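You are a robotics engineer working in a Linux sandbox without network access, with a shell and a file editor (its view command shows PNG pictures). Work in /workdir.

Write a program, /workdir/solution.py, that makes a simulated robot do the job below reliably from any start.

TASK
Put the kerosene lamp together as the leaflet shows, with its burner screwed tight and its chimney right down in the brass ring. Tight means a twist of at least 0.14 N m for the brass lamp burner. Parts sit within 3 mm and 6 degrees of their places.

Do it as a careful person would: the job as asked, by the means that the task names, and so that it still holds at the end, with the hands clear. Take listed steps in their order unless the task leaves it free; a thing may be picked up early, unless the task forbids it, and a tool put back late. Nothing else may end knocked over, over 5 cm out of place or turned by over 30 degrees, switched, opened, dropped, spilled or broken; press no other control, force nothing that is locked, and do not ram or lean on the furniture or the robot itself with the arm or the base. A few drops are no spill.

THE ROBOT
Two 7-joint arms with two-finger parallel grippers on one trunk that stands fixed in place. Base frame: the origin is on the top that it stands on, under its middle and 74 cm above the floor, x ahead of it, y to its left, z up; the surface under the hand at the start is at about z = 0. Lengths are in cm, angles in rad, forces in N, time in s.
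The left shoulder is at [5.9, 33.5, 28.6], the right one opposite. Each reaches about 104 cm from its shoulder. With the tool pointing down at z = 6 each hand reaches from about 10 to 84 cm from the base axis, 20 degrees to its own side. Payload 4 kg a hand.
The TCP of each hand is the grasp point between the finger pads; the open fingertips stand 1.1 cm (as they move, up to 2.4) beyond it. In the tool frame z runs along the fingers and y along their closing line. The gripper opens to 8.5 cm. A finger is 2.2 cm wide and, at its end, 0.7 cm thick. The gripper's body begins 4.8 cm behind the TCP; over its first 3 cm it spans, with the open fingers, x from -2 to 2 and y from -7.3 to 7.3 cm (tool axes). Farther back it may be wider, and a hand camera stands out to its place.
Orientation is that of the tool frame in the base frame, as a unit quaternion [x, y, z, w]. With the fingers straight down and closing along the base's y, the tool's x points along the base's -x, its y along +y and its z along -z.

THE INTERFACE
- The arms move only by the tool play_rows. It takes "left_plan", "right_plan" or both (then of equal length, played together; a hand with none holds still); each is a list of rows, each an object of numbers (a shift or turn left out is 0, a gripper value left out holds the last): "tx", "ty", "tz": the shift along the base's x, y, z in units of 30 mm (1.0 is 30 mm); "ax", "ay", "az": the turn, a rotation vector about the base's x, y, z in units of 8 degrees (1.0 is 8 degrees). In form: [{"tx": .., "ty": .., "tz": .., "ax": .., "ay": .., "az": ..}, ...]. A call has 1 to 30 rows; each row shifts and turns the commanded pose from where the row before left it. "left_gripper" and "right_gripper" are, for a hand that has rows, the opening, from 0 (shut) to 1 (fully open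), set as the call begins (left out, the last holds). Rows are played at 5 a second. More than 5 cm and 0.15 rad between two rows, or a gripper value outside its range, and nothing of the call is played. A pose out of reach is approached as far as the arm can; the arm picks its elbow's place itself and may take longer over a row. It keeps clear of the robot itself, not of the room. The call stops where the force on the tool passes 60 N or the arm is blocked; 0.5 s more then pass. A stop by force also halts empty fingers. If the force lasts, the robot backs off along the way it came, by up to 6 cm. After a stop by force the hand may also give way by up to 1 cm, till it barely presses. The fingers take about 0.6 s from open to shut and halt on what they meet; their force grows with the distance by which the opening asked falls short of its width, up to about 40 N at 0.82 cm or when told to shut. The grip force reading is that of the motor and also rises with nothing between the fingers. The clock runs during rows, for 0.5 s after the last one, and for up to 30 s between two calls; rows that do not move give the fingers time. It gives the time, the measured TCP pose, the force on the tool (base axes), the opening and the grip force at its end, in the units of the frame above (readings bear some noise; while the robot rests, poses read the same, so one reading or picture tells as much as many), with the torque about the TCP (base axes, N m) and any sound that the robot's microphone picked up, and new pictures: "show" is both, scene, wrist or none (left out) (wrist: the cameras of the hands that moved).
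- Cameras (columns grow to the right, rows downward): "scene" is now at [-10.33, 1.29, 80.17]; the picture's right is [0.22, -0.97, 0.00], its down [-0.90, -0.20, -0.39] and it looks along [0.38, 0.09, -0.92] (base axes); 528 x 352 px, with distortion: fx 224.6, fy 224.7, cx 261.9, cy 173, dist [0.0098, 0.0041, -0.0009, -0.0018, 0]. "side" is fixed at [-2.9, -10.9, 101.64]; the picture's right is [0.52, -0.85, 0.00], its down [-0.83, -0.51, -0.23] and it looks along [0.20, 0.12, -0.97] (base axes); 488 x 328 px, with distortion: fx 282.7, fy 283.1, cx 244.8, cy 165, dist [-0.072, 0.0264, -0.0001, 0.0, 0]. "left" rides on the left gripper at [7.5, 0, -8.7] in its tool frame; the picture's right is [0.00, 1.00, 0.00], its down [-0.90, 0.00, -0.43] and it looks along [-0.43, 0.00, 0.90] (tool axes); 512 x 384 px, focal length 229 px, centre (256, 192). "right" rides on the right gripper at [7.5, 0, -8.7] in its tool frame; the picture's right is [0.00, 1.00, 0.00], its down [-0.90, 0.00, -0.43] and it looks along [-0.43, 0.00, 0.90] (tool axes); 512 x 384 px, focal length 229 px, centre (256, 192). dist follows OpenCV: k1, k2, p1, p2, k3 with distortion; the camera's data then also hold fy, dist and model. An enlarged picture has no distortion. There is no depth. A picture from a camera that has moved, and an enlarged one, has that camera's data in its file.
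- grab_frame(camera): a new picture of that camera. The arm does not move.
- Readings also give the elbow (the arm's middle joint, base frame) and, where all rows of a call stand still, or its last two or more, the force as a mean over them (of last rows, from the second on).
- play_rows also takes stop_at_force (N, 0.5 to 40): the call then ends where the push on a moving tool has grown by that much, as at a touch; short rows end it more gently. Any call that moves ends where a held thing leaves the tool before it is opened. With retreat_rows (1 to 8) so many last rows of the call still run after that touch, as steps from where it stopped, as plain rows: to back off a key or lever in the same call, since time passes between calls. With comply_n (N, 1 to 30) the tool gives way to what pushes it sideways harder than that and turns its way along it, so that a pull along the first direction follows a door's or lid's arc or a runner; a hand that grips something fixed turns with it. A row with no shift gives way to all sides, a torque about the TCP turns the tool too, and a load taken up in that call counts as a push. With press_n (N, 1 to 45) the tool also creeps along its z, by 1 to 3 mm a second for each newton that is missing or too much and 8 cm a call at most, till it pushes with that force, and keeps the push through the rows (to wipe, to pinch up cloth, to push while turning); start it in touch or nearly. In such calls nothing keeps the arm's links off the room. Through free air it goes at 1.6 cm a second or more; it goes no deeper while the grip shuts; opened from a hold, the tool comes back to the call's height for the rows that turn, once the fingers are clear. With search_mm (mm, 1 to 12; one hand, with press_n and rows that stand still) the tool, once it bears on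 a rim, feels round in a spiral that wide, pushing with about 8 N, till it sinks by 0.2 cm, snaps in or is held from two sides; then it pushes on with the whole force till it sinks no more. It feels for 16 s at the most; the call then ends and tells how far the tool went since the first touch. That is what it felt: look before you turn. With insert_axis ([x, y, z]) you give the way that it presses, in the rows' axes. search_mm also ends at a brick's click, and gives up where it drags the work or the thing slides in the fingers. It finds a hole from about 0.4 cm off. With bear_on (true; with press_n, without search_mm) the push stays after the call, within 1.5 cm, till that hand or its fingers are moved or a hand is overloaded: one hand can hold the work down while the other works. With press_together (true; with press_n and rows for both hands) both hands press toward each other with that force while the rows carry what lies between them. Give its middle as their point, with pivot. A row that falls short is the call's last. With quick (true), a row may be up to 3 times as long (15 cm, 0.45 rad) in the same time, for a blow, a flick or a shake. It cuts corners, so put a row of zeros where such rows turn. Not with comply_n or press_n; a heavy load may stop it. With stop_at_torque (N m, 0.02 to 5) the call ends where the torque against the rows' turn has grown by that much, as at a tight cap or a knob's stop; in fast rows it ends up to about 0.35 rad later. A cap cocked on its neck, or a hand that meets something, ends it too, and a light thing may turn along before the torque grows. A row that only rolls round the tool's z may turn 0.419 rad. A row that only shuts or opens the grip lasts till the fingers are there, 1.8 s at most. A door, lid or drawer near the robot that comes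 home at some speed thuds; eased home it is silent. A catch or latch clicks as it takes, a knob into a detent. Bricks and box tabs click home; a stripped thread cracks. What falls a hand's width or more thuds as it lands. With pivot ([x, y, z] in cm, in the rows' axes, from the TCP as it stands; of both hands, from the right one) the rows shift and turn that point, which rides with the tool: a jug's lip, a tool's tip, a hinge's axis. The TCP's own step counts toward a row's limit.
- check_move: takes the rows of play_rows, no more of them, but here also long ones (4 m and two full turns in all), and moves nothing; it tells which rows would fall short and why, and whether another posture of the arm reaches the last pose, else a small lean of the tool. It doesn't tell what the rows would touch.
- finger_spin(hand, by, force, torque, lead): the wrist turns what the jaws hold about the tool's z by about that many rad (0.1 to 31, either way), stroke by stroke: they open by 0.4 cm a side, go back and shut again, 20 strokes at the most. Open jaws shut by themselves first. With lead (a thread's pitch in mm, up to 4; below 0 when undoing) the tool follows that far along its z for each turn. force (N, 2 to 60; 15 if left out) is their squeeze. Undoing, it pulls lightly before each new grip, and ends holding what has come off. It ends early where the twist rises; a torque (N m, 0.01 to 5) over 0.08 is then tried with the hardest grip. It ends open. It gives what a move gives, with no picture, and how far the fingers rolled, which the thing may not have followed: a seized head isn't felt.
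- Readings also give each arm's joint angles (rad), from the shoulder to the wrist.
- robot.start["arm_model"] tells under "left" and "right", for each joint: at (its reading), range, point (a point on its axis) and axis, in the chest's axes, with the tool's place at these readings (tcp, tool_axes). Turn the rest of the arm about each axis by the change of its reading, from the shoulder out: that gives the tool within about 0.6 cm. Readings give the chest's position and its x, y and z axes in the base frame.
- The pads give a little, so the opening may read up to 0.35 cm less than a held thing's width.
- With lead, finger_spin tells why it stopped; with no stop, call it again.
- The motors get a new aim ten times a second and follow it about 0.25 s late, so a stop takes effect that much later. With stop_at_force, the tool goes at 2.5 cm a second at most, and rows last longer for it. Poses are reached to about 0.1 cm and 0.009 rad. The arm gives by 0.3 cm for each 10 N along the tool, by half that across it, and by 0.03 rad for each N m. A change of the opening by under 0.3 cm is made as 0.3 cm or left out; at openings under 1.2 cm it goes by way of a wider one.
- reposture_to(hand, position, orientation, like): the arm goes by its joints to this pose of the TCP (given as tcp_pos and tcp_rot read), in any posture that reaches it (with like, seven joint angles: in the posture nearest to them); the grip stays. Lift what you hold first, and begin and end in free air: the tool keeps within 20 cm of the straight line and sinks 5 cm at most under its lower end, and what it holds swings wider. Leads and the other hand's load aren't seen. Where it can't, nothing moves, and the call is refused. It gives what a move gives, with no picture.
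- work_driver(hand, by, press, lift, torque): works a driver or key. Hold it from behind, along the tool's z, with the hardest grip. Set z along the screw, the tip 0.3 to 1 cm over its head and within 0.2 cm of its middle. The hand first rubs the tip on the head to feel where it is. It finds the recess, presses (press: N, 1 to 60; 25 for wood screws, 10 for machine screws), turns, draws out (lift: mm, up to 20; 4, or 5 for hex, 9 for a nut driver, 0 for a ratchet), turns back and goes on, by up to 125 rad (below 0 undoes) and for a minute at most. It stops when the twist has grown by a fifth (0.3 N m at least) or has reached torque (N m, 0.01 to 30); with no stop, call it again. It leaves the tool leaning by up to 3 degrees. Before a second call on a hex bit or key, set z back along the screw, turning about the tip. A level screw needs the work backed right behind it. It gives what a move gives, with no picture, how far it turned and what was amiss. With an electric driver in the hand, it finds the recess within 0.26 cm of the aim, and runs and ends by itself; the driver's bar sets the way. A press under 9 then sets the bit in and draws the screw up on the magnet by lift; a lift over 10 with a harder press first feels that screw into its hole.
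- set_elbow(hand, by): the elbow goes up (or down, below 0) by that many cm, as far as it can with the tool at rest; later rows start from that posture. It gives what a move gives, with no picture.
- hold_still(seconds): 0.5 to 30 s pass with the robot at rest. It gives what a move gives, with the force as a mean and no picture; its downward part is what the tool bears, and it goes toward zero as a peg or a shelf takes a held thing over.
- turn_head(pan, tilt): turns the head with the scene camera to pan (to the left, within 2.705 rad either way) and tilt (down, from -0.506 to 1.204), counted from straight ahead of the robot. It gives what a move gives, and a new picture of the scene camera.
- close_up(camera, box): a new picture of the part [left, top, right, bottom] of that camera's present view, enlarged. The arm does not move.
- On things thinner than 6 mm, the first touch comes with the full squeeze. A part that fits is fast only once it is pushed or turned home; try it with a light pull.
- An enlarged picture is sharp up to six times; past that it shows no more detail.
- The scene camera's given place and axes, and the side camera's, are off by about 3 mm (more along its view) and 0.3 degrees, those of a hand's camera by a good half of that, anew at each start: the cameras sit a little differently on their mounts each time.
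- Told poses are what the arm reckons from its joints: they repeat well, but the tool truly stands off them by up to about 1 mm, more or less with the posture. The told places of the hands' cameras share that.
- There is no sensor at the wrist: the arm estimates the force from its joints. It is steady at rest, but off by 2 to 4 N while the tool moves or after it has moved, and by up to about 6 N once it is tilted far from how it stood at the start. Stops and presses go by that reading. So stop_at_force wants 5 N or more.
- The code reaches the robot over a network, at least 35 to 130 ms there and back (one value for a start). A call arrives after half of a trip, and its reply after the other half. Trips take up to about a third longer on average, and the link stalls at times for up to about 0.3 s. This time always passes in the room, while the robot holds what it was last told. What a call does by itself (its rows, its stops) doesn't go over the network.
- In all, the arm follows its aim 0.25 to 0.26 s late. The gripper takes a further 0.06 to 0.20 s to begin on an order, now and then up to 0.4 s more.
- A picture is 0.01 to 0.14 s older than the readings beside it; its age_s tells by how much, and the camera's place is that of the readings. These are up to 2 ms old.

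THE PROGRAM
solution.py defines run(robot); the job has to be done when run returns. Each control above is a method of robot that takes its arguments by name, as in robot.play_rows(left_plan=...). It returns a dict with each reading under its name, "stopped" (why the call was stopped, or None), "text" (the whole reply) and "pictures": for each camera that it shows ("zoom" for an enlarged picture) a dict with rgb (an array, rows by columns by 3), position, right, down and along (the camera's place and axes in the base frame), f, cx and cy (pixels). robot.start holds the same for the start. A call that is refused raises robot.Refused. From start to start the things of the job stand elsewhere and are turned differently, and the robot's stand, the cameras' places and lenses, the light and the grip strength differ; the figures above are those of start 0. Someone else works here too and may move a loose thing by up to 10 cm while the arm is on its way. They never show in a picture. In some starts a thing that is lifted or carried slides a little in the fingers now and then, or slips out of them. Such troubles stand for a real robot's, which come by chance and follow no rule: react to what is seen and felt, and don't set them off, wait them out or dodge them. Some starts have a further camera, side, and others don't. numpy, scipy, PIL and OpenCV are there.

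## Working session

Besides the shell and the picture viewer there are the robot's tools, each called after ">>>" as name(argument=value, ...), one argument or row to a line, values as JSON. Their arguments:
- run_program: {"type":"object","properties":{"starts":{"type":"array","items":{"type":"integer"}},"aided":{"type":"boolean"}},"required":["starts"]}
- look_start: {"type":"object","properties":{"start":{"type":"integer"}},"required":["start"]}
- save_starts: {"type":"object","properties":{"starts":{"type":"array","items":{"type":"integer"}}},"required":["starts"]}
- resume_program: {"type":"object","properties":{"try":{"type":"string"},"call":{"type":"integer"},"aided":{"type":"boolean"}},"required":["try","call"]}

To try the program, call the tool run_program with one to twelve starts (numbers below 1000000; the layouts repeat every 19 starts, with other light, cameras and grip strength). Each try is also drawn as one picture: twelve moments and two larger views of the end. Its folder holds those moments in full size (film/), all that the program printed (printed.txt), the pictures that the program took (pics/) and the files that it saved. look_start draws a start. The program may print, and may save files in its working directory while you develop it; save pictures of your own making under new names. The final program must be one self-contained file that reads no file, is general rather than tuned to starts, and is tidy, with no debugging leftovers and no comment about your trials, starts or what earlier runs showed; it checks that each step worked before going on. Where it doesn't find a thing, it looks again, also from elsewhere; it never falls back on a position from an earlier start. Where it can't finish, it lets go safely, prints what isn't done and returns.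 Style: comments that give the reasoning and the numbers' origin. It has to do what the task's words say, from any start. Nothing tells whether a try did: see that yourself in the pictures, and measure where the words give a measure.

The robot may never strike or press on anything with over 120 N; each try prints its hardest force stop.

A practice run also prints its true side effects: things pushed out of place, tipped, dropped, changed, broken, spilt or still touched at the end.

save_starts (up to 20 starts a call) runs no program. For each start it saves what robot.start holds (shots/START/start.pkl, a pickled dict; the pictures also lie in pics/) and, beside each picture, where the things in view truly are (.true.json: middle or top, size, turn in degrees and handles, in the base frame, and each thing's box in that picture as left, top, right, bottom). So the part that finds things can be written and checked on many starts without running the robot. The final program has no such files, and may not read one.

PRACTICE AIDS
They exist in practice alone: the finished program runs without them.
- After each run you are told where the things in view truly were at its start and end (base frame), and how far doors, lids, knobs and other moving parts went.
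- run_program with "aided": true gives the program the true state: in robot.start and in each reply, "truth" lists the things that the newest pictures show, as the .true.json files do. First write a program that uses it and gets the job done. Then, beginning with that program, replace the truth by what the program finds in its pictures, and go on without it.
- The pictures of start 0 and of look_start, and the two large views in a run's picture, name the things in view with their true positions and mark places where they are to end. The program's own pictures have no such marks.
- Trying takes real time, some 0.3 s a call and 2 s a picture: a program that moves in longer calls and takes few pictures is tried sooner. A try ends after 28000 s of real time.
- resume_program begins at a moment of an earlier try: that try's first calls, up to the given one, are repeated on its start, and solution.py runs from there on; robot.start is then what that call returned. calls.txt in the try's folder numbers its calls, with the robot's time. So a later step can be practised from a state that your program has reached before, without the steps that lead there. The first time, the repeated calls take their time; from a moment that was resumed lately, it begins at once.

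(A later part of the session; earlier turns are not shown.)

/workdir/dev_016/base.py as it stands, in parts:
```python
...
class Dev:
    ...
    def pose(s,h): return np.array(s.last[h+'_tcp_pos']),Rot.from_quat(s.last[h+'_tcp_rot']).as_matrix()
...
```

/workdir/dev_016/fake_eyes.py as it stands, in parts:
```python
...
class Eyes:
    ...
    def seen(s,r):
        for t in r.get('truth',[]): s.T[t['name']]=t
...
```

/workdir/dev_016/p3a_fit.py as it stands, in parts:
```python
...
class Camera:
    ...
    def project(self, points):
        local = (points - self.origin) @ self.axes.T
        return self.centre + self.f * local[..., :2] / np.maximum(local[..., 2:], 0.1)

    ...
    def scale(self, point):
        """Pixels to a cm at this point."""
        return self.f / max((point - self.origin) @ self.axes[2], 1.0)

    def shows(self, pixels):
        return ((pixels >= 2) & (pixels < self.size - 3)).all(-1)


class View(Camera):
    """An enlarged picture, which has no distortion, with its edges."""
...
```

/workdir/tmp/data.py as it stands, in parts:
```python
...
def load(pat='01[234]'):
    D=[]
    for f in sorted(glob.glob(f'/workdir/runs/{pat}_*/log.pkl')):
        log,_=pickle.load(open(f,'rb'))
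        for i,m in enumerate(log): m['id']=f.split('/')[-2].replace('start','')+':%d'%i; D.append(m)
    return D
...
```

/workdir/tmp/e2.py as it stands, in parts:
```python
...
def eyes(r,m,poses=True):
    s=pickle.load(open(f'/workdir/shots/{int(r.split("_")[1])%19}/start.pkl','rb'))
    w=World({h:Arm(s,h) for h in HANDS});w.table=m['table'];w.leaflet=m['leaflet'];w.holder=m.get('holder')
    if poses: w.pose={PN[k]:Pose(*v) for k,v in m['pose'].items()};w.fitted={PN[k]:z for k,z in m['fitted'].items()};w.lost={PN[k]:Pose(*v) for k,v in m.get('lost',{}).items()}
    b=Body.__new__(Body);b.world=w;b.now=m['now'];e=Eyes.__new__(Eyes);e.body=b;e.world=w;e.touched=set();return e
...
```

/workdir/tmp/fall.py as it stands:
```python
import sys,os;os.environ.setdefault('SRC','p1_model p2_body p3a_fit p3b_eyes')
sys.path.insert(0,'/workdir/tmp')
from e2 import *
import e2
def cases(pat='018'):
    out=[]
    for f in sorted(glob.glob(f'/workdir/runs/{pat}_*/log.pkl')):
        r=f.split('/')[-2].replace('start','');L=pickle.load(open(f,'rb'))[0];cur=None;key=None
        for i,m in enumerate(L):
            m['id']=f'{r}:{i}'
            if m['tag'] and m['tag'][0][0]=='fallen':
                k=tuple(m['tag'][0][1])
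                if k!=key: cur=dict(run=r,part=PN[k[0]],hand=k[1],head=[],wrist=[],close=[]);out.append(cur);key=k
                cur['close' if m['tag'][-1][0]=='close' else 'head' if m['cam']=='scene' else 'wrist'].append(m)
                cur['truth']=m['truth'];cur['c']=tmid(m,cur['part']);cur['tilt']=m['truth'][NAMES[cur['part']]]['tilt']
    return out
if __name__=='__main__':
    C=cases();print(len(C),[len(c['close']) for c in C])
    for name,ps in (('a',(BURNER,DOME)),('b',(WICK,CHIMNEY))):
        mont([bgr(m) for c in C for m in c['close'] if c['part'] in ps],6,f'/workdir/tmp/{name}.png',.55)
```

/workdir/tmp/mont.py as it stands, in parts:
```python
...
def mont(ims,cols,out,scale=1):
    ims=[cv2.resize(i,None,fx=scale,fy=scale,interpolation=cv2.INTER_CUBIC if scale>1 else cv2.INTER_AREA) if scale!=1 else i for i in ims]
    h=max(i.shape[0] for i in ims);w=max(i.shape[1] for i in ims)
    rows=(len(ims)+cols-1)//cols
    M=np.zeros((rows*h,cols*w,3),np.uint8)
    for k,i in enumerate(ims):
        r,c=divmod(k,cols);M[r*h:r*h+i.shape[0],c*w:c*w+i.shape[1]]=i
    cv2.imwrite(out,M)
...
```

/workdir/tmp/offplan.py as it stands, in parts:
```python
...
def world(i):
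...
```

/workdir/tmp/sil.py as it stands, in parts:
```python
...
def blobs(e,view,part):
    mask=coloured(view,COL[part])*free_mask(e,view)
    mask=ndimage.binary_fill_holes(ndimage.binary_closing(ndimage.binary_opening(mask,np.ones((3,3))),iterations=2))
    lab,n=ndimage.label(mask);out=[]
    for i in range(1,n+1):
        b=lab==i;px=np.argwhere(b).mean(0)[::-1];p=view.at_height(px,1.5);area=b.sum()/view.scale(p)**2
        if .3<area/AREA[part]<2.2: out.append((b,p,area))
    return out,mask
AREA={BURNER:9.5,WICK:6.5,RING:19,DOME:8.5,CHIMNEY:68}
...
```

>>> run_program(
  starts=[45,46,47,48,49,50,51,52,53,54,55,56],
)

```text
start 45: the program ran to its end; ended at 297 s after 169 calls; force stops 0; side effects: none; picture: runs/019_start45/film.png
truly, at the start (base frame, cm): green lamp base middle [27.9, 24.8, 4.1], turned 50.0 degrees; lamp wick middle [36.1, 40.2, 4.4], turned -97.0 degrees; brass chimney ring middle [7.2, -14.2, 1.0], turned 77.0 degrees; steel flame dome middle [18.6, 12.1, 1.6], turned 126.0 degrees; glass lamp chimney middle [28.6, -24.0, 7.0], turned 118.0 degrees; brass lamp burner middle [36.8, 46.1, 4.4], turned -97.0 degrees; leaflet middle [51.4, 10.2, 13.3], turned -102.0 degrees; wooden parts holder middle [36.5, 43.2, 1.5], turned -97.0 degrees
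truly, at the end (base frame, cm): green lamp base middle [27.8, 24.7, 4.1], turned 49.0 degrees; lamp wick middle [28.9, 26.0, 9.6], turned -92.0 degrees; brass chimney ring middle [28.9, 25.9, 10.4], turned 3.0 degrees; steel flame dome middle [29.0, 26.0, 11.3], turned 115.0 degrees; glass lamp chimney middle [29.0, 25.9, 16.7], turned 118.0 degrees; brass lamp burner middle [28.9, 25.9, 9.6], turned -97.0 degrees; wooden parts holder middle [36.5, 43.1, 1.5], turned -97.0 degrees
The lamp is put together, and its burner is tight.

start 46: the program ran to its end; ended at 311 s after 174 calls; force stops 0; side effects: none; picture: runs/019_start46/film.png
truly, at the start (base frame, cm): green lamp base middle [15.8, -11.8, 4.1], turned 136.0 degrees; lamp wick middle [9.8, 10.1, 4.4], turned -102.0 degrees; brass chimney ring middle [34.0, -26.2, 1.0], turned 148.0 degrees; steel flame dome middle [35.9, 2.1, 1.6], turned 156.0 degrees; glass lamp chimney middle [34.0, -43.9, 7.0], turned 31.0 degrees; brass lamp burner middle [11.0, 16.0, 4.4], turned -102.0 degrees; leaflet middle [53.1, -14.6, 13.3], turned -95.0 degrees
truly, at the end (base frame, cm): green lamp base middle [15.4, -12.3, 4.1], turned 120.0 degrees; lamp wick middle [14.5, -10.8, 9.6], turned -105.0 degrees; brass chimney ring middle [14.5, -10.8, 10.4], turned 148.0 degrees; steel flame dome middle [14.6, -10.8, 11.3], turned 151.0 degrees; glass lamp chimney middle [14.6, -10.7, 16.7], turned 32.0 degrees; brass lamp burner middle [14.5, -10.8, 9.6], turned 151.0 degrees; leaflet middle [53.1, -14.6, 13.3], turned -95.0 degrees
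The lamp is put together, and its burner is tight.

start 47: the program ran to its end; ended at 438 s after 231 calls; force stops 0; side effects: none; picture: runs/019_start47/film.png
truly, at the start (base frame, cm): green lamp base middle [21.5, -12.0, 4.1], turned -62.0 degrees; lamp wick middle [28.8, 25.5, 4.4], turned -70.0 degrees; brass chimney ring middle [21.7, -27.3, 1.0], turned -38.0 degrees; steel flame dome middle [24.7, 5.9, 1.6], turned -154.0 degrees; glass lamp chimney middle [22.4, -44.6, 7.0], turned 148.0 degrees; brass lamp burner middle [26.8, 31.1, 4.4], turned -70.0 degrees; leaflet middle [44.5, -13.4, 13.3], turned -92.0 degrees
truly, at the end (base frame, cm): green lamp base middle [21.5, -12.1, 4.1], turned -62.0 degrees; lamp wick middle [22.4, -13.7, 9.6], turned -68.0 degrees; brass chimney ring middle [22.3, -13.7, 10.4], turned -38.0 degrees; steel flame dome middle [22.4, -13.7, 11.3], turned -166.0 degrees; glass lamp chimney middle [22.3, -13.7, 16.7], turned -79.0 degrees; brass lamp burner middle [22.3, -13.6, 9.6], turned 6.0 degrees; wooden parts holder middle [27.8, 28.3, 1.5], turned -70.0 degrees
chimney: the right hand stopped on its way: stopped in row 6 (right hand): the held thing left the tool; the commanded pose is now the measured one
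chimney: the left hand stopped on its way: out of reach
The lamp is put together, and its burner is tight.

start 48: the program ran to its end; ended at 298 s after 181 calls; force stops 0; side effects: none; picture: runs/019_start48/film.png
truly, at the start (base frame, cm): green lamp base middle [16.7, -19.5, 4.1], turned 2.0 degrees; lamp wick middle [7.5, 12.2, 4.4], turned -93.0 degrees; brass chimney ring middle [26.9, -5.7, 1.0], turned 146.0 degrees; steel flame dome middle [11.8, -5.8, 1.6], turned -114.0 degrees; glass lamp chimney middle [32.0, -33.5, 7.0], turned -179.0 degrees; brass lamp burner middle [7.8, 18.2, 4.4], turned -93.0 degrees; leaflet middle [47.5, -0.9, 13.3], turned -80.0 degrees
truly, at the end (base frame, cm): green lamp base middle [17.1, -19.5, 4.1], turned -15.0 degrees; lamp wick middle [18.7, -20.0, 9.6], turned -94.0 degrees; brass chimney ring middle [18.7, -20.0, 10.4], turned 71.0 degrees; steel flame dome middle [18.7, -19.9, 11.3], turned -126.0 degrees; glass lamp chimney middle [18.8, -20.0, 16.7], turned 150.0 degrees; brass lamp burner middle [18.7, -19.9, 9.6], turned -20.0 degrees
The lamp is put together, and its burner is tight.

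start 49: the program ran to its end; ended at 286 s after 165 calls; force stops 0; side effects: none; picture: runs/019_start49/film.png
truly, at the start (base frame, cm): green lamp base middle [24.8, 12.1, 4.1], turned -180.0 degrees; lamp wick middle [27.1, 49.0, 4.4], turned -94.0 degrees; brass chimney ring middle [10.5, 7.8, 1.0], turned -119.0 degrees; steel flame dome middle [36.0, 64.7, 1.6], turned -57.0 degrees; glass lamp chimney middle [21.7, -8.6, 7.0], turned 26.0 degrees; brass lamp burner middle [27.5, 55.0, 4.4], turned -94.0 degrees; leaflet middle [49.3, 30.8, 13.3], turned -89.0 degrees; wooden parts holder middle [27.3, 52.0, 1.5], turned -94.0 degrees
truly, at the end (base frame, cm): green lamp base middle [24.8, 12.4, 4.1], turned 177.0 degrees; lamp wick middle [23.1, 12.5, 9.6], turned -91.0 degrees; brass chimney ring middle [23.1, 12.5, 10.4], turned -119.0 degrees; steel flame dome middle [23.2, 12.5, 11.3], turned -62.0 degrees; glass lamp chimney middle [23.1, 12.5, 16.7], turned 26.0 degrees; brass lamp burner middle [23.1, 12.5, 9.6], turned -96.0 degrees; leaflet middle [49.3, 30.8, 13.3], turned -89.0 degrees
The lamp is put together, and its burner is tight.

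start 50: the program ran to its end; ended at 273 s after 168 calls; force stops 0; side effects: none; picture: runs/019_start50/film.png
truly, at the start (base frame, cm): green lamp base middle [16.6, 8.7, 4.1], turned 22.0 degrees; lamp wick middle [18.9, 35.2, 4.4], turned -125.0 degrees; brass chimney ring middle [20.4, -5.7, 1.0], turned 39.0 degrees; steel flame dome middle [30.8, 38.9, 1.6], turned -116.0 degrees; glass lamp chimney middle [15.4, -19.0, 7.0], turned 21.0 degrees; brass lamp burner middle [22.3, 40.2, 4.4], turned -125.0 degrees; leaflet middle [50.5, 9.3, 13.3], turned -82.0 degrees; wooden parts holder middle [20.6, 37.7, 1.5], turned -125.0 degrees
truly, at the end (base frame, cm): green lamp base middle [16.5, 9.6, 4.1], turned 12.0 degrees; lamp wick middle [18.1, 9.9, 9.6], turned -120.0 degrees; brass chimney ring middle [18.2, 9.9, 10.4], turned 114.0 degrees; steel flame dome middle [18.2, 10.0, 11.3], turned -116.0 degrees; glass lamp chimney middle [18.2, 9.9, 16.7], turned 21.0 degrees; brass lamp burner middle [18.2, 9.9, 9.6], turned -150.0 degrees; leaflet middle [50.5, 9.3, 13.3], turned -82.0 degrees
The lamp is put together, and its burner is tight.

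start 51: the program ran to its end; ended at 291 s after 170 calls; force stops 0; side effects: none; picture: runs/019_start51/film.png
truly, at the start (base frame, cm): green lamp base middle [21.9, -0.8, 4.1], turned 10.0 degrees; lamp wick middle [25.1, 22.6, 4.4], turned -123.0 degrees; brass chimney ring middle [9.2, -22.9, 1.0], turned -25.0 degrees; steel flame dome middle [35.8, 2.9, 1.6], turned 113.0 degrees; glass lamp chimney middle [25.1, -29.5, 7.0], turned 11.0 degrees; brass lamp burner middle [28.3, 27.6, 4.4], turned -123.0 degrees; leaflet middle [53.8, 6.1, 13.3], turned -80.0 degrees
truly, at the end (base frame, cm): green lamp base middle [22.0, -0.3, 4.1], turned -1.0 degrees; lamp wick middle [23.7, -0.3, 9.6], turned -120.0 degrees; brass chimney ring middle [23.8, -0.3, 10.4], turned -24.0 degrees; steel flame dome middle [23.7, -0.3, 11.3], turned 116.0 degrees; glass lamp chimney middle [23.8, -0.4, 16.7], turned 11.0 degrees; brass lamp burner middle [23.7, -0.3, 9.6], turned -132.0 degrees; wooden parts holder middle [26.7, 25.1, 1.5], turned -123.0 degrees
The lamp is put together, and its burner is tight.

start 52: the program ran to its end; ended at 314 s after 196 calls; force stops 0; side effects: none; picture: runs/019_start52/film.png
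truly, at the start (base frame, cm): green lamp base middle [19.8, 21.6, 4.1], turned 80.0 degrees; lamp wick middle [27.8, 40.7, 4.4], turned -105.0 degrees; brass chimney ring middle [23.4, -5.9, 1.0], turned 179.0 degrees; steel flame dome middle [29.9, 7.6, 1.6], turned -67.0 degrees; glass lamp chimney middle [12.9, -19.1, 7.0], turned 117.0 degrees; brass lamp burner middle [29.4, 46.5, 4.4], turned -105.0 degrees; leaflet middle [50.6, -1.4, 13.3], turned -76.0 degrees; wooden parts holder middle [28.6, 43.6, 1.5], turned -105.0 degrees
truly, at the end (base frame, cm): green lamp base middle [18.9, 22.6, 4.1], turned 47.0 degrees; lamp wick middle [20.0, 23.8, 9.6], turned -134.0 degrees; brass chimney ring middle [20.1, 23.8, 10.4], turned -151.0 degrees; steel flame dome middle [20.1, 23.8, 11.3], turned -40.0 degrees; glass lamp chimney middle [20.1, 23.8, 16.7], turned 147.0 degrees; brass lamp burner middle [20.0, 23.8, 9.6], turned 132.0 degrees; wooden parts holder middle [28.6, 43.6, 1.5], turned -105.0 degrees
The lamp is put together, and its burner is tight.

start 53: the program ran to its end; ended at 300 s after 171 calls; force stops 0; side effects: none; picture: runs/019_start53/film.png
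truly, at the start (base frame, cm): green lamp base middle [20.9, -12.1, 4.1], turned -145.0 degrees; lamp wick middle [23.4, 19.8, 4.4], turned -79.0 degrees; brass chimney ring middle [22.5, -25.2, 1.0], turned 157.0 degrees; steel flame dome middle [23.8, 10.8, 1.6], turned 95.0 degrees; glass lamp chimney middle [35.5, -23.8, 7.0], turned -81.0 degrees; brass lamp burner middle [22.2, 25.7, 4.4], turned -79.0 degrees; leaflet middle [51.1, 6.5, 13.3], turned -100.0 degrees
truly, at the end (base frame, cm): green lamp base middle [21.0, -12.2, 4.1], turned -145.0 degrees; lamp wick middle [19.7, -13.2, 9.6], turned -80.0 degrees; brass chimney ring middle [19.6, -13.2, 10.4], turned 158.0 degrees; steel flame dome middle [19.6, -13.2, 11.3], turned 96.0 degrees; glass lamp chimney middle [19.7, -13.2, 16.7], turned -81.0 degrees; brass lamp burner middle [19.6, -13.2, 9.6], turned -30.0 degrees; wooden parts holder middle [22.8, 22.8, 1.5], turned -79.0 degrees
The lamp is put together, and its burner is tight.

start 54: the program ran to its end; ended at 325 s after 188 calls; force stops 0; side effects: none; picture: runs/019_start54/film.png
truly, at the start (base frame, cm): green lamp base middle [18.3, 7.9, 4.1], turned 141.0 degrees; lamp wick middle [18.6, 27.3, 4.4], turned -80.0 degrees; brass chimney ring middle [24.5, -24.8, 1.0], turned 107.0 degrees; steel flame dome middle [28.7, -16.3, 1.6], turned 75.0 degrees; glass lamp chimney middle [20.5, -39.8, 7.0], turned 59.0 degrees; brass lamp burner middle [17.5, 33.2, 4.4], turned -80.0 degrees; leaflet middle [52.4, -6.7, 13.3], turned -95.0 degrees
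truly, at the end (base frame, cm): green lamp base middle [18.4, 8.2, 4.1], turned 141.0 degrees; lamp wick middle [17.1, 9.3, 9.6], turned -75.0 degrees; brass chimney ring middle [17.0, 9.3, 10.4], turned 107.0 degrees; steel flame dome middle [17.0, 9.4, 11.3], turned -43.0 degrees; glass lamp chimney middle [17.0, 9.2, 16.7], turned 59.0 degrees; brass lamp burner middle [17.0, 9.3, 9.6], turned -91.0 degrees; leaflet middle [52.4, -6.7, 13.3], turned -95.0 degrees; wooden parts holder middle [18.0, 30.3, 1.5], turned -80.0 degrees
dome: the left hand stopped on its way: stopped in row 5 (left hand): the held thing left the tool; the commanded pose is now the measured one
The lamp is put together, and its burner is tight.

start 55: the program ran to its end; ended at 304 s after 182 calls; force stops 0; side effects: none; picture: runs/019_start55/film.png
truly, at the start (base frame, cm): green lamp base middle [39.6, -24.9, 4.1], turned -28.0 degrees; lamp wick middle [9.9, -12.3, 4.4], turned -7.0 degrees; brass chimney ring middle [24.4, -34.2, 1.0], turned 22.0 degrees; steel flame dome middle [24.8, -17.2, 1.6], turned -39.0 degrees; glass lamp chimney middle [34.4, -50.5, 7.0], turned -119.0 degrees; brass lamp burner middle [4.0, -11.6, 4.4], turned -7.0 degrees; leaflet middle [49.6, -2.8, 13.3], turned -54.0 degrees
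truly, at the end (base frame, cm): green lamp base middle [39.6, -24.8, 4.1], turned -31.0 degrees; lamp wick middle [41.1, -25.7, 9.6], turned 5.0 degrees; brass chimney ring middle [41.1, -25.7, 10.4], turned 23.0 degrees; steel flame dome middle [41.0, -25.7, 11.3], turned -30.0 degrees; glass lamp chimney middle [41.1, -25.7, 16.7], turned -119.0 degrees; brass lamp burner middle [41.0, -25.7, 9.6], turned -4.0 degrees
ring: the ring isn't where it was
The lamp is put together, and its burner is tight.

start 56: the program ran to its end; ended at 285 s after 163 calls; force stops 0; side effects: none; picture: runs/019_start56/film.png
truly, at the start (base frame, cm): green lamp base middle [25.5, 14.0, 4.1], turned -99.0 degrees; lamp wick middle [12.7, 15.6, 4.4], turned -93.0 degrees; brass chimney ring middle [21.9, 1.2, 1.0], turned -2.0 degrees; steel flame dome middle [30.8, -10.2, 1.6], turned -153.0 degrees; glass lamp chimney middle [30.5, -27.3, 7.0], turned 155.0 degrees; brass lamp burner middle [13.0, 21.5, 4.4], turned -93.0 degrees; leaflet middle [51.4, -3.3, 13.3], turned -98.0 degrees; wooden parts holder middle [12.9, 18.6, 1.5], turned -93.0 degrees
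truly, at the end (base frame, cm): green lamp base middle [25.4, 13.5, 4.1], turned -102.0 degrees; lamp wick middle [25.0, 11.9, 9.6], turned -90.0 degrees; brass chimney ring middle [25.0, 11.8, 10.4], turned -3.0 degrees; steel flame dome middle [25.0, 11.9, 11.3], turned -148.0 degrees; glass lamp chimney middle [25.0, 11.8, 16.7], turned 155.0 degrees; brass lamp burner middle [25.0, 11.9, 9.6], turned -97.0 degrees
The lamp is put together, and its burner is tight.
```

```bash
cd /workdir; cp -r dev dev_019; cp solution.py dev_019/solution_019.py; ls runs/019_start52; grep -n "press_n" runs/019_start52/calls.txt | cut -c1-220 | head -40; for s in 45 46 47 48 49 50 51 52 53 54 55 56; do echo $s $(grep -c press_n runs/019_start$s/calls.txt); done
```

```text
calls.txt
film
film.png
pics
printed.txt
solution.py
45 0
46 0
47 0
48 0
49 0
50 0
51 0
52 0
53 0
54 0
55 0
56 0
```

View /workdir/runs/019_start52/film.png

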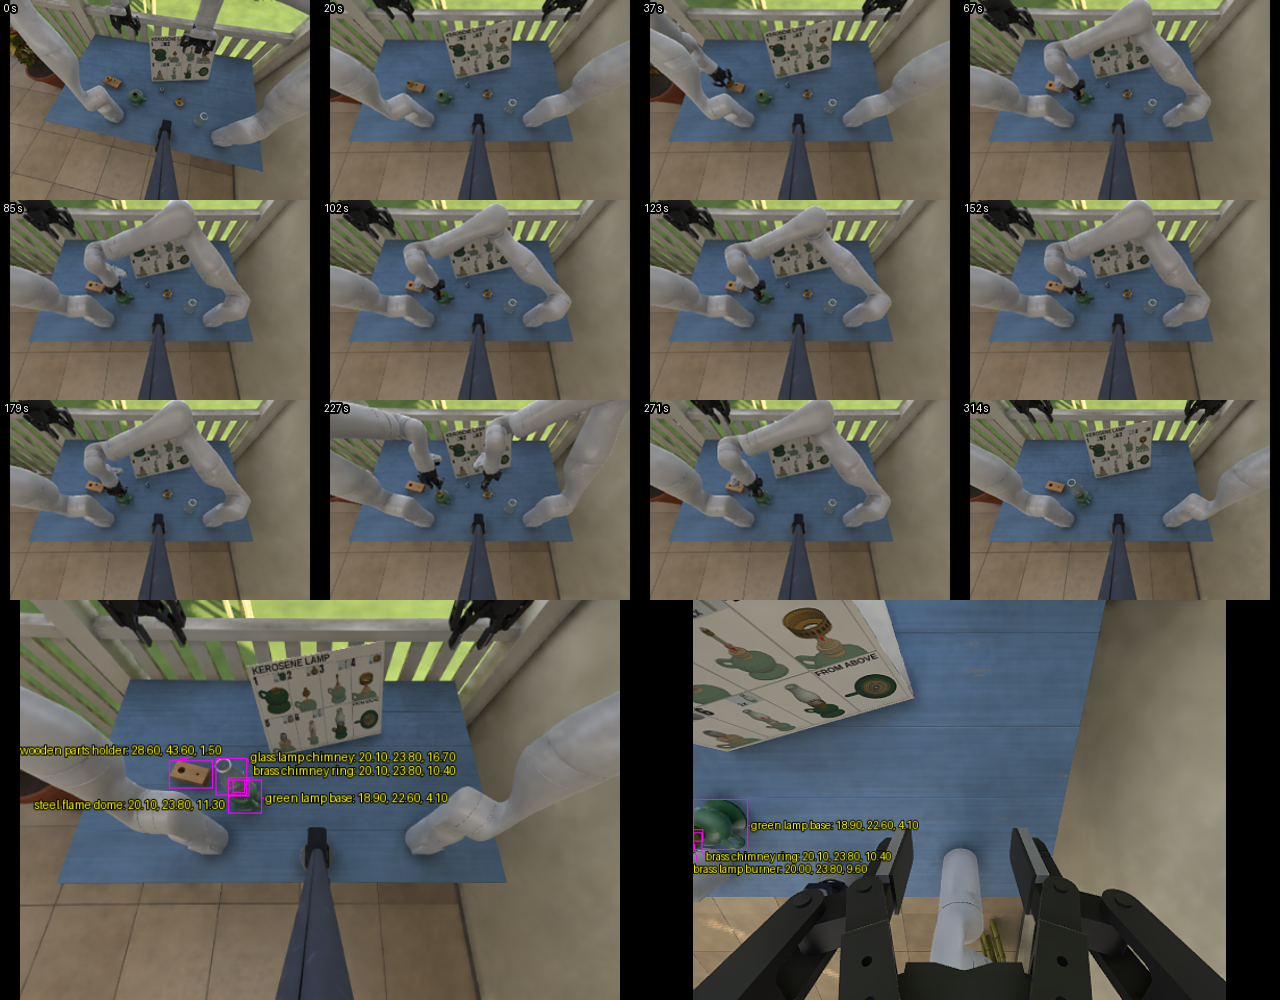

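```bash
cd /workdir; sed -n 35,115p runs/019_start52/calls.txt | cut -c1-150; for s in 31 32 33 34 35 36 37 38 39 40 41 44; do echo == $s; grep -A1 "stroke ->" runs/016_start$s/trace.txt | grep -v '^--' | tail -12 | sed -e 's/array//g' | cut -c1-210 | awk '/stroke/{print} /sight/{print "      ", $(NF-8),$(NF-7),$(NF-6), $NF}' ; done | head -150
```

```text
35 47.1 s play_rows
36 48.1 s play_rows
37 49.4 s play_rows
38 49.5 s close_up
39 53.0 s play_rows
40 59.6 s play_rows
41 60.3 s play_rows
42 60.4 s close_up
43 60.5 s close_up
44 61.8 s play_rows
45 64.0 s play_rows
46 64.0 s close_up
47 66.7 s play_rows
48 66.8 s close_up
49 67.2 s close_up
50 68.2 s play_rows
51 69.9 s play_rows
52 74.3 s play_rows
53 75.9 s play_rows
54 78.4 s play_rows
55 78.5 s close_up
56 79.5 s play_rows
57 80.9 s play_rows
58 85.3 s play_rows
59 86.9 s play_rows
60 89.5 s play_rows
61 89.6 s close_up
62 90.8 s play_rows
63 92.4 s play_rows
64 96.9 s play_rows
65 98.4 s play_rows
66 101.1 s play_rows
67 101.2 s close_up
68 102.2 s play_rows
69 103.8 s play_rows
70 108.3 s play_rows
71 109.8 s play_rows
72 112.5 s play_rows
73 112.5 s close_up
74 113.6 s play_rows
75 114.7 s play_rows
76 119.1 s play_rows
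77 120.7 s play_rows
78 123.4 s play_rows
79 123.5 s close_up
80 124.5 s play_rows
81 125.7 s play_rows
82 130.2 s play_rows
83 131.8 s play_rows
84 134.4 s play_rows
85 134.5 s close_up
86 135.5 s play_rows
87 136.7 s play_rows
88 141.1 s play_rows
89 142.7 s play_rows
90 145.2 s play_rows
91 145.3 s close_up
92 146.3 s play_rows
93 147.4 s play_rows
94 151.6 s play_rows
95 153.0 s play_rows
96 153.9 s play_rows
97 154.0 s close_up
98 155.0 s play_rows
99 156.2 s play_rows
100 158.7 s play_rows
101 160.1 s play_rows
102 161.0 s play_rows
103 161.1 s close_up
104 162.1 s play_rows
105 163.6 s play_rows
106 166.1 s play_rows
107 167.5 s play_rows
108 168.2 s play_rows
109 168.3 s close_up
110 169.3 s play_rows
111 171.0 s play_rows
112 172.9 s play_rows
113 174.9 s play_rows
114 176.0 s play_rows
115 176.0 s close_up
== 31
 71 118.8 p27    stroke -> asked 3.10 turned 3.10 twist 0.02 press 15.0 z 10.88
       4.1], 0, 22.0), -128.0)])
 77 132.5 p28    stroke -> asked 3.10 turned 3.09 twist 0.02 press 15.0 z 10.73
       4.1], 0, 22.0), 58.0)])
 83 145.2 p29    stroke -> asked 2.71 turned 2.71 twist 0.03 press 15.0 z 10.58
       4.1], 0, 22.0), -92.0)])
 89 152.8 p30    stroke -> asked 0.45 turned 0.44 twist 0.08 press 15.0 z 10.70
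       4.1], 0, 22.0), -119.0)])
 95 160.3 p31    stroke -> asked 0.45 turned 0.44 twist 0.42 press 15.0 z 10.73
       4.1], 0, 18.0), -144.0)])
101 167.9 p32    stroke -> asked 0.25 turned 0.23 twist 0.39 press 15.0 z 10.62
       4.1], 0, 12.0), -150.0)])
== 32
 70 113.5 p26    stroke -> asked 3.10 turned 3.10 twist 0.03 press 15.0 z 10.77
       4.1], 0, 10.0), -103.0)])
 76 126.7 p27    stroke -> asked 3.10 turned 3.10 twist 0.04 press 15.0 z 10.79
       4.1], 0, 10.0), 78.0)])
 82 138.5 p28    stroke -> asked 2.72 turned 2.71 twist 0.01 press 15.0 z 10.62
       4.1], 0, 10.0), -73.0)])
 88 145.8 p29    stroke -> asked 0.45 turned 0.44 twist 0.09 press 15.0 z 10.65
       4.1], 0, 10.0), -101.0)])
 94 153.6 p30    stroke -> asked 0.45 turned 0.44 twist 0.41 press 15.0 z 10.71
       4.1], 0, 6.0), -126.0)])
100 160.6 p31    stroke -> asked 0.25 turned 0.23 twist 0.40 press 15.0 z 10.42
       4.1], 0, 0.0), -132.0)])
== 33
 89 144.1 p30    stroke -> asked 2.30 turned 2.30 twist 0.00 press 15.0 z 10.70
       4.1], 0, 82.0), 100.0)])
 95 155.2 p31    stroke -> asked 2.30 turned 2.30 twist -0.04 press 15.0 z 10.81
       4.1], 0, 82.0), -31.0)])
101 166.4 p32    stroke -> asked 2.11 turned 2.10 twist 0.02 press 15.0 z 10.70
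       4.1], 0, 82.0), -151.0)])
107 174.4 p33    stroke -> asked 0.45 turned 0.45 twist 0.08 press 15.0 z 10.74
       4.1], 0, 82.0), -175.0)])
113 182.1 p34    stroke -> asked 0.45 turned 0.44 twist 0.26 press 15.0 z 10.63
       4.1], 0, 79.0), 163.0)])
119 189.4 p35    stroke -> asked 0.25 turned 0.23 twist 0.26 press 15.0 z 10.38
       4.1], 0, 77.0), 161.0)])
== 34
 78 136.0 p28    stroke -> asked 3.10 turned 3.10 twist 0.03 press 15.0 z 10.71
       4.1], 0, -145.0), 156.0)])
 84 148.7 p29    stroke -> asked 2.71 turned 2.71 twist 0.02 press 15.0 z 10.59
       4.1], 0, -145.0), 6.0)])
 90 156.2 p30    stroke -> asked 0.45 turned 0.44 twist 0.21 press 15.0 z 10.59
       4.1], 0, -145.0), -24.0)])
 96 162.7 p31    stroke -> asked 0.25 turned 0.24 twist 0.17 press 15.0 z 10.19
       4.1], 0, -145.0), -25.0)])
102 170.5 p32    stroke -> asked 0.45 turned 0.44 twist 0.37 press 18.0 z 9.91
       4.1], 0, -162.0), -50.0)])
108 177.7 p33    stroke -> asked 0.25 turned 0.23 twist 0.30 press 18.0 z 10.06
       4.1], 0, -165.0), -53.0)])
== 35
 70 118.2 p26    stroke -> asked 3.10 turned 3.10 twist 0.03 press 15.0 z 10.92
       4.1], 0, 142.0), -84.0)])
 76 131.9 p27    stroke -> asked 3.10 turned 3.10 twist 0.03 press 15.0 z 10.74
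       4.1], 0, 142.0), 96.0)])
 82 144.5 p28    stroke -> asked 2.71 turned 2.70 twist 0.02 press 15.0 z 10.66
       4.1], 0, 142.0), -56.0)])
 88 152.8 p29    stroke -> asked 0.45 turned 0.44 twist 0.19 press 15.0 z 10.76
       4.1], 0, 142.0), -82.0)])
 94 160.9 p30    stroke -> asked 0.45 turned 0.43 twist 0.27 press 15.0 z 10.65
       4.1], 0, 130.0), -106.0)])
100 168.3 p31    stroke -> asked 0.25 turned 0.23 twist 0.21 press 15.0 z 10.57
       4.1], 0, 121.0), -115.0)])
== 36
 72 127.8 p25    stroke -> asked 3.10 turned 3.10 twist 0.02 press 15.0 z 10.51
       4.1], 0, -28.0), 116.0)])
 78 141.1 p26    stroke -> asked 3.10 turned 3.10 twist 0.02 press 15.0 z 10.56
       4.1], 0, -28.0), -64.0)])
 84 152.9 p27    stroke -> asked 2.71 turned 2.70 twist -0.01 press 15.0 z 10.49
       4.1], 0, -28.0), 146.0)])
 90 161.1 p28    stroke -> asked 0.45 turned 0.44 twist 0.07 press 15.0 z 10.51
       4.1], 0, -29.0), 116.0)])
 96 168.8 p29    stroke -> asked 0.45 turned 0.44 twist 0.33 press 15.0 z 10.22
       4.1], 0, -37.0), 88.0)])
102 176.1 p30    stroke -> asked 0.25 turned 0.24 twist 0.25 press 15.0 z 9.99
       4.1], 0, -39.0), 86.0)])
== 37
 64  95.8 p26    stroke -> asked 3.10 turned 3.09 twist 0.03 press 15.0 z 10.80
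       4.1], 0, -99.0), 84.0)])
 70 109.0 p27    stroke -> asked 3.10 turned 3.10 twist 0.02 press 15.0 z 10.68
       4.1], 0, -99.0), -97.0)])
 76 122.3 p28    stroke -> asked 3.10 turned 3.09 twist 0.05 press 15.0 z 10.61
       4.1], 0, -99.0), 84.0)])
 82 134.2 p29    stroke -> asked 2.72 turned 2.72 twist 0.07 press 15.0 z 10.44
       4.1], 0, -99.0), -67.0)])
 88 142.2 p30    stroke -> asked 0.45 turned 0.43 twist 0.30 press 15.0 z 10.43
       4.1], 0, -101.0), -95.0)])
 94 149.4 p31    stroke -> asked 0.25 turned 0.24 twist 0.23 press 15.0 z 10.19
       4.1], 0, -102.0), -96.0)])
== 38
 64 104.8 p25    stroke -> asked 3.10 turned 3.10 twist 0.01 press 15.0 z 10.91
       4.1], 0, -50.0), 90.0)])
 70 118.2 p26    stroke -> asked 3.10 turned 3.10 twist 0.02 press 15.0 z 10.84
       4.1], 0, -50.0), -91.0)])
 76 131.5 p27    stroke -> asked 3.10 turned 3.10 twist 0.01 press 15.0 z 10.73
       4.1], 0, -50.0), 90.0)])
 82 143.3 p28    stroke -> asked 2.71 turned 2.71 twist 0.02 press 15.0 z 10.63
       4.1], 0, -50.0), -62.0)])
 88 150.5 p29    stroke -> asked 0.45 turned 0.44 twist 0.23 press 15.0 z 10.73
       4.1], 0, -50.0), -90.0)])
 94 157.4 p30    stroke -> asked 0.25 turned 0.24 twist 0.23 press 15.0 z 10.32
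       4.1], 0, -50.0), -92.0)])
== 39
 77 124.0 p32    stroke -> asked 3.10 turned 3.10 twist 0.01 press 15.0 z 10.90
       4.1], 0, 149.0), -85.0)])
 83 137.3 p33    stroke -> asked 3.10 turned 3.10 twist 0.02 press 15.0 z 10.78
       4.1], 0, 149.0), 100.0)])
 89 149.6 p34    stroke -> asked 2.72 turned 2.71 twist 0.03 press 15.0 z 10.59
       4.1], 0, 149.0), -49.0)])
 95 156.9 p35    stroke -> asked 0.45 turned 0.44 twist 0.11 press 15.0 z 10.63
       4.1], 0, 149.0), -77.0)])
101 164.9 p36    stroke -> asked 0.45 turned 0.43 twist 0.32 press 15.0 z 10.73
       4.1], 0, 144.0), -102.0)])
107 172.3 p37    stroke -> asked 0.25 turned 0.23 twist 0.29 press 15.0 z 10.54
       4.1], 0, 138.0), -108.0)])
== 40
 66 103.3 p28    stroke -> asked 3.10 turned 3.09 twist 0.00 press 15.0 z 10.82
       4.1], 0, 147.0), -15.0)])
 72 116.8 p29    stroke -> asked 3.10 turned 3.10 twist 0.04 press 15.0 z 10.70
       4.1], 0, 147.0), 165.0)])
 78 129.5 p30    stroke -> asked 3.10 turned 3.09 twist 0.01 press 15.0 z 10.57
       4.1], 0, 147.0), -14.0)])
 84 142.0 p31    stroke -> asked 2.72 turned 2.72 twist 0.09 press 15.0 z 10.48
       4.1], 0, 147.0), -165.0)])
 90 149.8 p32    stroke -> asked 0.45 turned 0.44 twist 0.27 press 15.0 z 10.29
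       4.1], 0, 143.0), 166.0)])
 96 156.9 p33    stroke -> asked 0.25 turned 0.24 twist 0.25 press 15.0 z 10.14
       4.1], 0, 142.0), 165.0)])
== 41
 84 137.9 p33    stroke -> asked 3.10 turned 3.10 twist 0.03 press 15.0 z 10.73
       4.1], 0, 7.0), 101.0)])
 90 150.0 p34    stroke -> asked 2.71 turned 2.71 twist 0.02 press 15.0 z 10.65
       4.1], 0, 7.0), -49.0)])
 96 157.2 p35    stroke -> asked 0.45 turned 0.44 twist 0.26 press 15.0 z 10.70
       4.1], 0, 7.0), -78.0)])
102 164.0 p36    stroke -> asked 0.25 turned 0.25 twist -0.04 press 15.0 z 10.45
       4.1], 0, 7.0), -81.0)])
108 171.8 p37    stroke -> asked 0.45 turned 0.44 twist 0.27 press 15.0 z 10.51
       4.1], 0, -9.0), -106.0)])
114 178.7 p38    stroke -> asked 0.25 turned 0.24 twist 0.24 press 15.0 z 10.50
       4.1], 0, -12.0), -109.0)])
== 44
 65 106.7 p26    stroke -> asked 3.10 turned 3.10 twist 0.06 press 15.0 z 10.89
       4.1], 0, -111.0), -24.0)])
 71 120.1 p27    stroke -> asked 3.10 turned 3.10 twist -0.01 press 15.0 z 10.89
       4.1], 0, -110.0), 156.0)])
 77 132.8 p28    stroke -> asked 3.10 turned 3.11 twist 0.02 press 15.0 z 10.78
       4.1], 0, -110.0), -24.0)])
```

```bash
cd /workdir/tmp; cat > far.py <<'EOF'
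from sil import *
C=cases();ims=[]
for c in C:
    part=c['part'];o=[]
    for kind in ('head','wrist'):
        hits=[];false=0
        for m in c[kind]:
            e=eyes(c['run'],m);e.world.lost={};e.world.pose.pop(part,None);v=View(m['pic'])
            B,mask=blobs(e,v,part)
            t=[x for x in B if np.linalg.norm(v.project(c['c'])-v.project(x[1]))<2.5*v.scale(c['c'])]
            hits+=['%.1f'%(x[2]/AREA[part]) for x in t];false+=len(B)-len(t)
            inview=v.shows(v.project(c['c']))
            if (inview and not t) or len(B)>len(t):
                im=bgr(m);cs,_=cv2.findContours(mask.astype(np.uint8),cv2.RETR_EXTERNAL,cv2.CHAIN_APPROX_NONE);cv2.drawContours(im,cs,-1,(0,255,0),1)
                for x in B: cv2.circle(im,tuple(v.project(x[1]).astype(int).tolist()),4,(0,0,255),-1)
                cv2.circle(im,tuple(v.project(c['c']).astype(int).tolist()),25,(255,0,255),1);cv2.putText(im,part.name,(3,44),0,.7,(0,255,255),2)
                ims.append((inview and not t,im))
        o.append(f'{kind} {len(c[kind])} hits {hits} false {false}')
    print(c['run'],part.name,c['tilt'],' | '.join(o))
A=[i for k,i in ims if k];B=[i for k,i in ims if not k];print(len(A),len(B))
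mont(A[:20],5,'a.png',.55);mont(B[::max(1,len(B)//20)][:20],5,'b.png',.55)
EOF
time python far.py
```

```text
018_19 ring 0 head 6 hits ['0.5', '1.2'] false 0 | wrist 6 hits ['0.4', '0.9'] false 0
018_19 wick 87 head 6 hits ['1.2', '1.2', '1.3', '1.2'] false 15 | wrist 4 hits [] false 18
018_19 chimney 101 head 6 hits ['1.1', '1.1'] false 4 | wrist 6 hits [] false 5
018_19 burner 116 head 6 hits ['0.9', '0.4', '0.9', '0.4'] false 1 | wrist 4 hits [] false 0
018_20 dome 99 head 6 hits ['1.1', '1.1'] false 15 | wrist 4 hits ['1.4'] false 5
018_20 wick 87 head 6 hits ['1.1', '1.2', '1.2', '1.2'] false 18 | wrist 6 hits ['1.5'] false 13
018_21 ring 28 head 6 hits ['1.1', '1.1', '1.1', '1.2'] false 0 | wrist 4 hits [] false 2
018_21 burner 0 head 6 hits [] false 0 | wrist 6 hits [] false 2
018_23 ring 0 head 6 hits ['1.2', '1.2'] false 0 | wrist 6 hits ['1.2'] false 0
018_24 ring 0 head 6 hits ['1.2', '1.2', '1.2', '1.2'] false 0 | wrist 4 hits ['1.2', '1.3'] false 0
018_24 burner 116 head 6 hits ['0.9', '0.9'] false 0 | wrist 6 hits [] false 2
018_24 wick 87 head 6 hits ['1.2', '1.2'] false 13 | wrist 6 hits ['1.2'] false 22
018_24 chimney 101 head 6 hits ['0.8', '0.8'] false 2 | wrist 6 hits ['1.2', '1.3'] false 2
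018_26 dome 0 head 6 hits ['0.4'] false 12 | wrist 4 hits ['0.7'] false 7
018_26 chimney 0 head 6 hits ['0.7', '0.5'] false 4 | wrist 4 hits [] false 5
018_26 burner 43 head 6 hits ['0.9', '0.9', '0.7', '0.7'] false 0 | wrist 6 hits ['1.0', '1.0'] false 0
018_27 chimney 101 head 6 hits ['1.0', '1.1'] false 2 | wrist 6 hits ['1.3', '1.3'] false 2
018_27 burner 116 head 6 hits ['0.9', '0.5'] false 0 | wrist 6 hits ['0.8'] false 3
018_27 wick 87 head 6 hits ['1.1'] false 23 | wrist 6 hits ['1.1'] false 9
018_27 dome 99 head 6 hits ['1.1', '1.2', '0.3'] false 26 | wrist 4 hits ['0.9', '1.0', '1.0', '1.0'] false 3
018_27 ring 0 head 6 hits ['1.2', '0.5', '1.2', '0.4'] false 1 | wrist 4 hits [] false 2
018_28 wick 87 head 12 hits ['0.7', '0.7', '0.7', '0.7'] false 10 | wrist 4 hits [] false 5
018_28 chimney 101 head 12 hits ['1.0', '1.0', '0.8', '0.8'] false 4 | wrist 6 hits ['1.0', '1.1', '0.9'] false 2
018_28 dome 0 head 12 hits ['0.4', '0.4'] false 15 | wrist 4 hits [] false 8
018_32 wick 87 head 6 hits ['1.1', '1.1', '0.8', '0.8'] false 12 | wrist 4 hits [] false 5
018_32 chimney 34 head 6 hits ['0.7'] false 3 | wrist 4 hits ['0.5'] false 3
018_33 wick 52 head 6 hits ['0.5', '0.5', '0.4', '0.4'] false 14 | wrist 6 hits ['0.8', '0.7', '0.8', '0.8'] false 8
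018_33 dome 99 head 6 hits ['1.0', '0.8'] false 18 | wrist 4 hits ['1.2', '1.2'] false 8
018_33 chimney 101 head 6 hits ['1.1', '1.1'] false 4 | wrist 6 hits [] false 7
018_33 burner 116 head 6 hits [] false 0 | wrist 6 hits ['1.0'] false 0
018_33 ring 0 head 6 hits ['1.1', '1.1', '1.1', '1.1'] false 0 | wrist 4 hits ['0.4', '1.2', '0.4', '1.2'] false 0
018_34 burner 24 head 6 hits ['1.3', '1.3', '1.3', '1.3'] false 0 | wrist 6 hits ['0.9'] false 0
018_37 chimney 101 head 6 hits ['1.2', '1.2', '1.0', '1.0'] false 3 | wrist 4 hits ['1.0', '1.1'] false 1
018_37 wick 87 head 6 hits ['1.4', '1.4', '1.4', '1.4'] false 14 | wrist 4 hits ['0.4', '1.3'] false 8
018_37 ring 0 head 6 hits ['1.2', '1.1'] false 0 | wrist 4 hits ['1.2'] false 0
018_37 burner 116 head 6 hits ['0.8', '0.8', '0.8', '0.8'] false 0 | wrist 4 hits [] false 1
24 157
real	0m46.875s
user	0m44.222s
sys	0m2.855s
```

View /workdir/tmp/a.png

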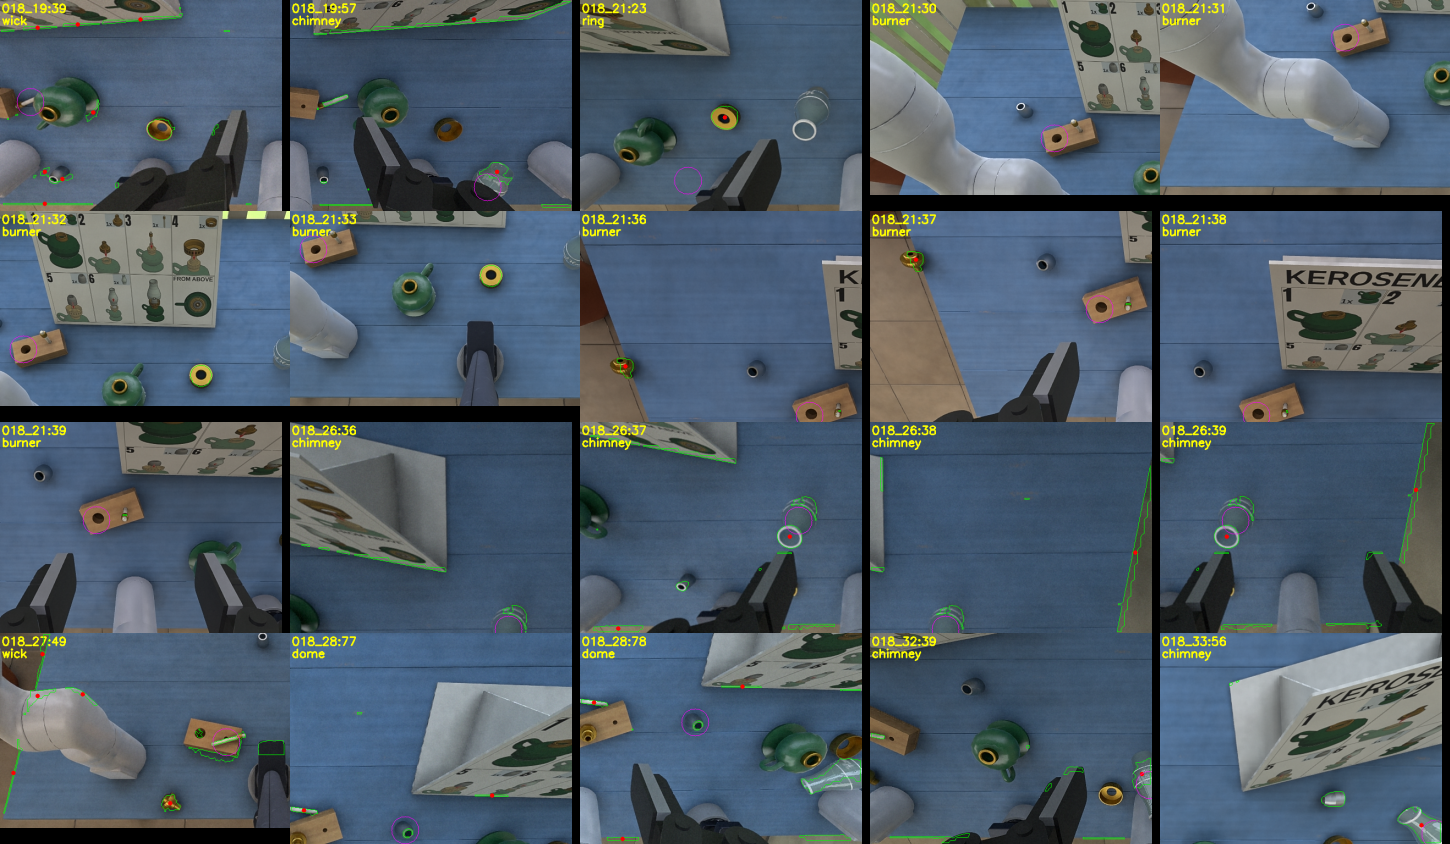

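View /workdir/tmp/b.png

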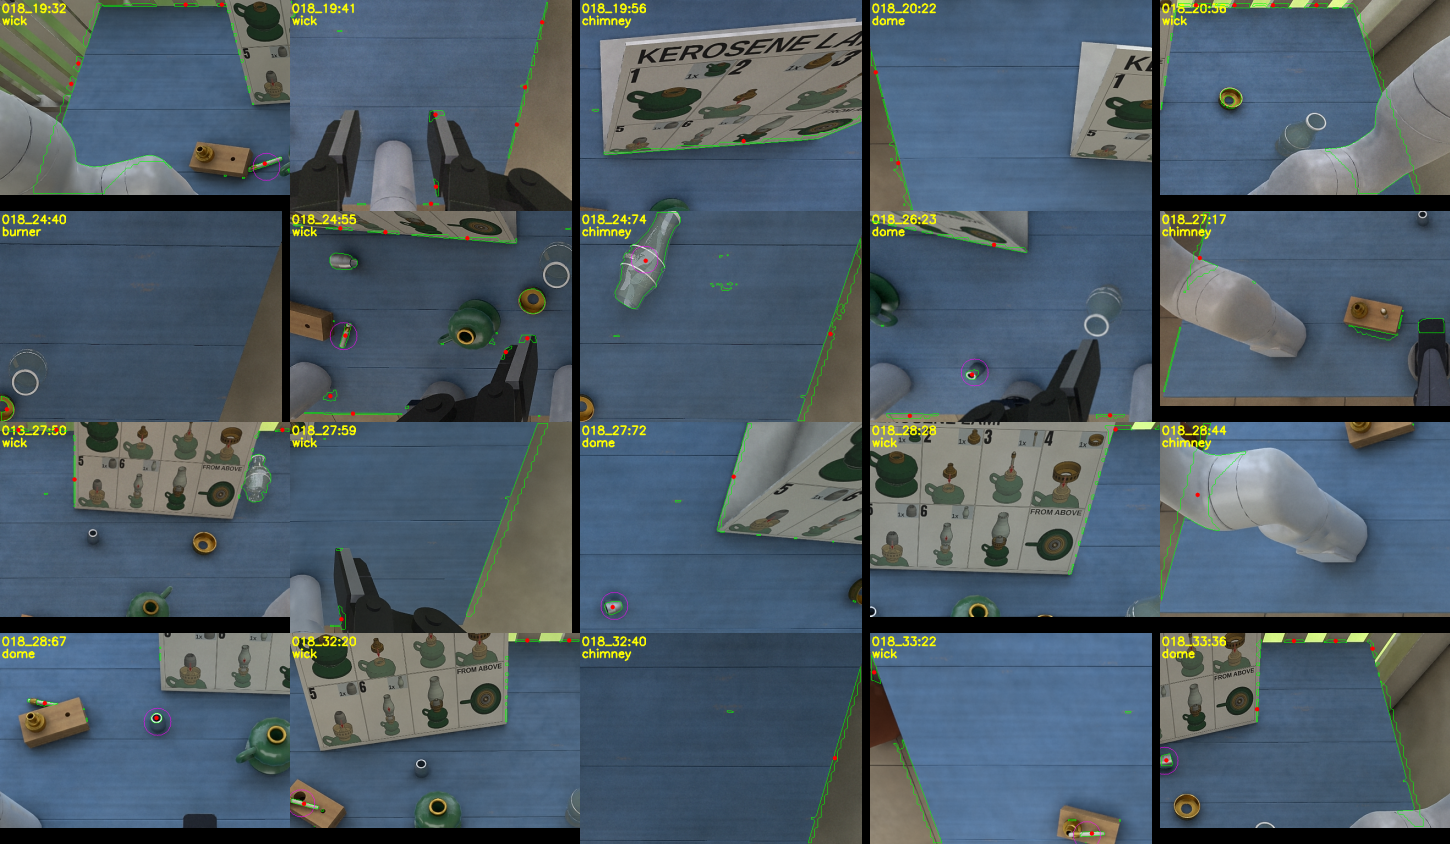

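```bash
cd /workdir/tmp; cat > th.py <<'EOF'
from fall import *
H=[]
for f in sorted(glob.glob('/workdir/runs/01[5678]_*/log.pkl')):
    L=pickle.load(open(f,'rb'))[0];seen={}
    for m in L:
        if m['cam'] in seen or not m['tag'] or m['tag'][-1][0] not in('examine','room'): continue
        rgb=cv2.GaussianBlur(m['pic']['rgb'].astype(np.float32),(0,0),.8);h=-np.diff(np.log(rgb+8),axis=2).reshape(-1,2);k=np.linalg.norm(h-(-.25,-.21),axis=1)<.2
        if k.mean()>.15: seen[m['cam']]=np.median(h[k],0);H.append(np.r_[seen[m['cam']],np.median(rgb.reshape(-1,3)[k].mean(1))])
H=np.array(H);print(len(H),H.mean(0),H.std(0),H.min(0),H.max(0))
EOF
python th.py
```

```text
143 [-0.25 -0.22 87.01] [0.03 0.02 9.25] [-0.31 -0.29 61.17] [ -0.18  -0.16 107.09]
```

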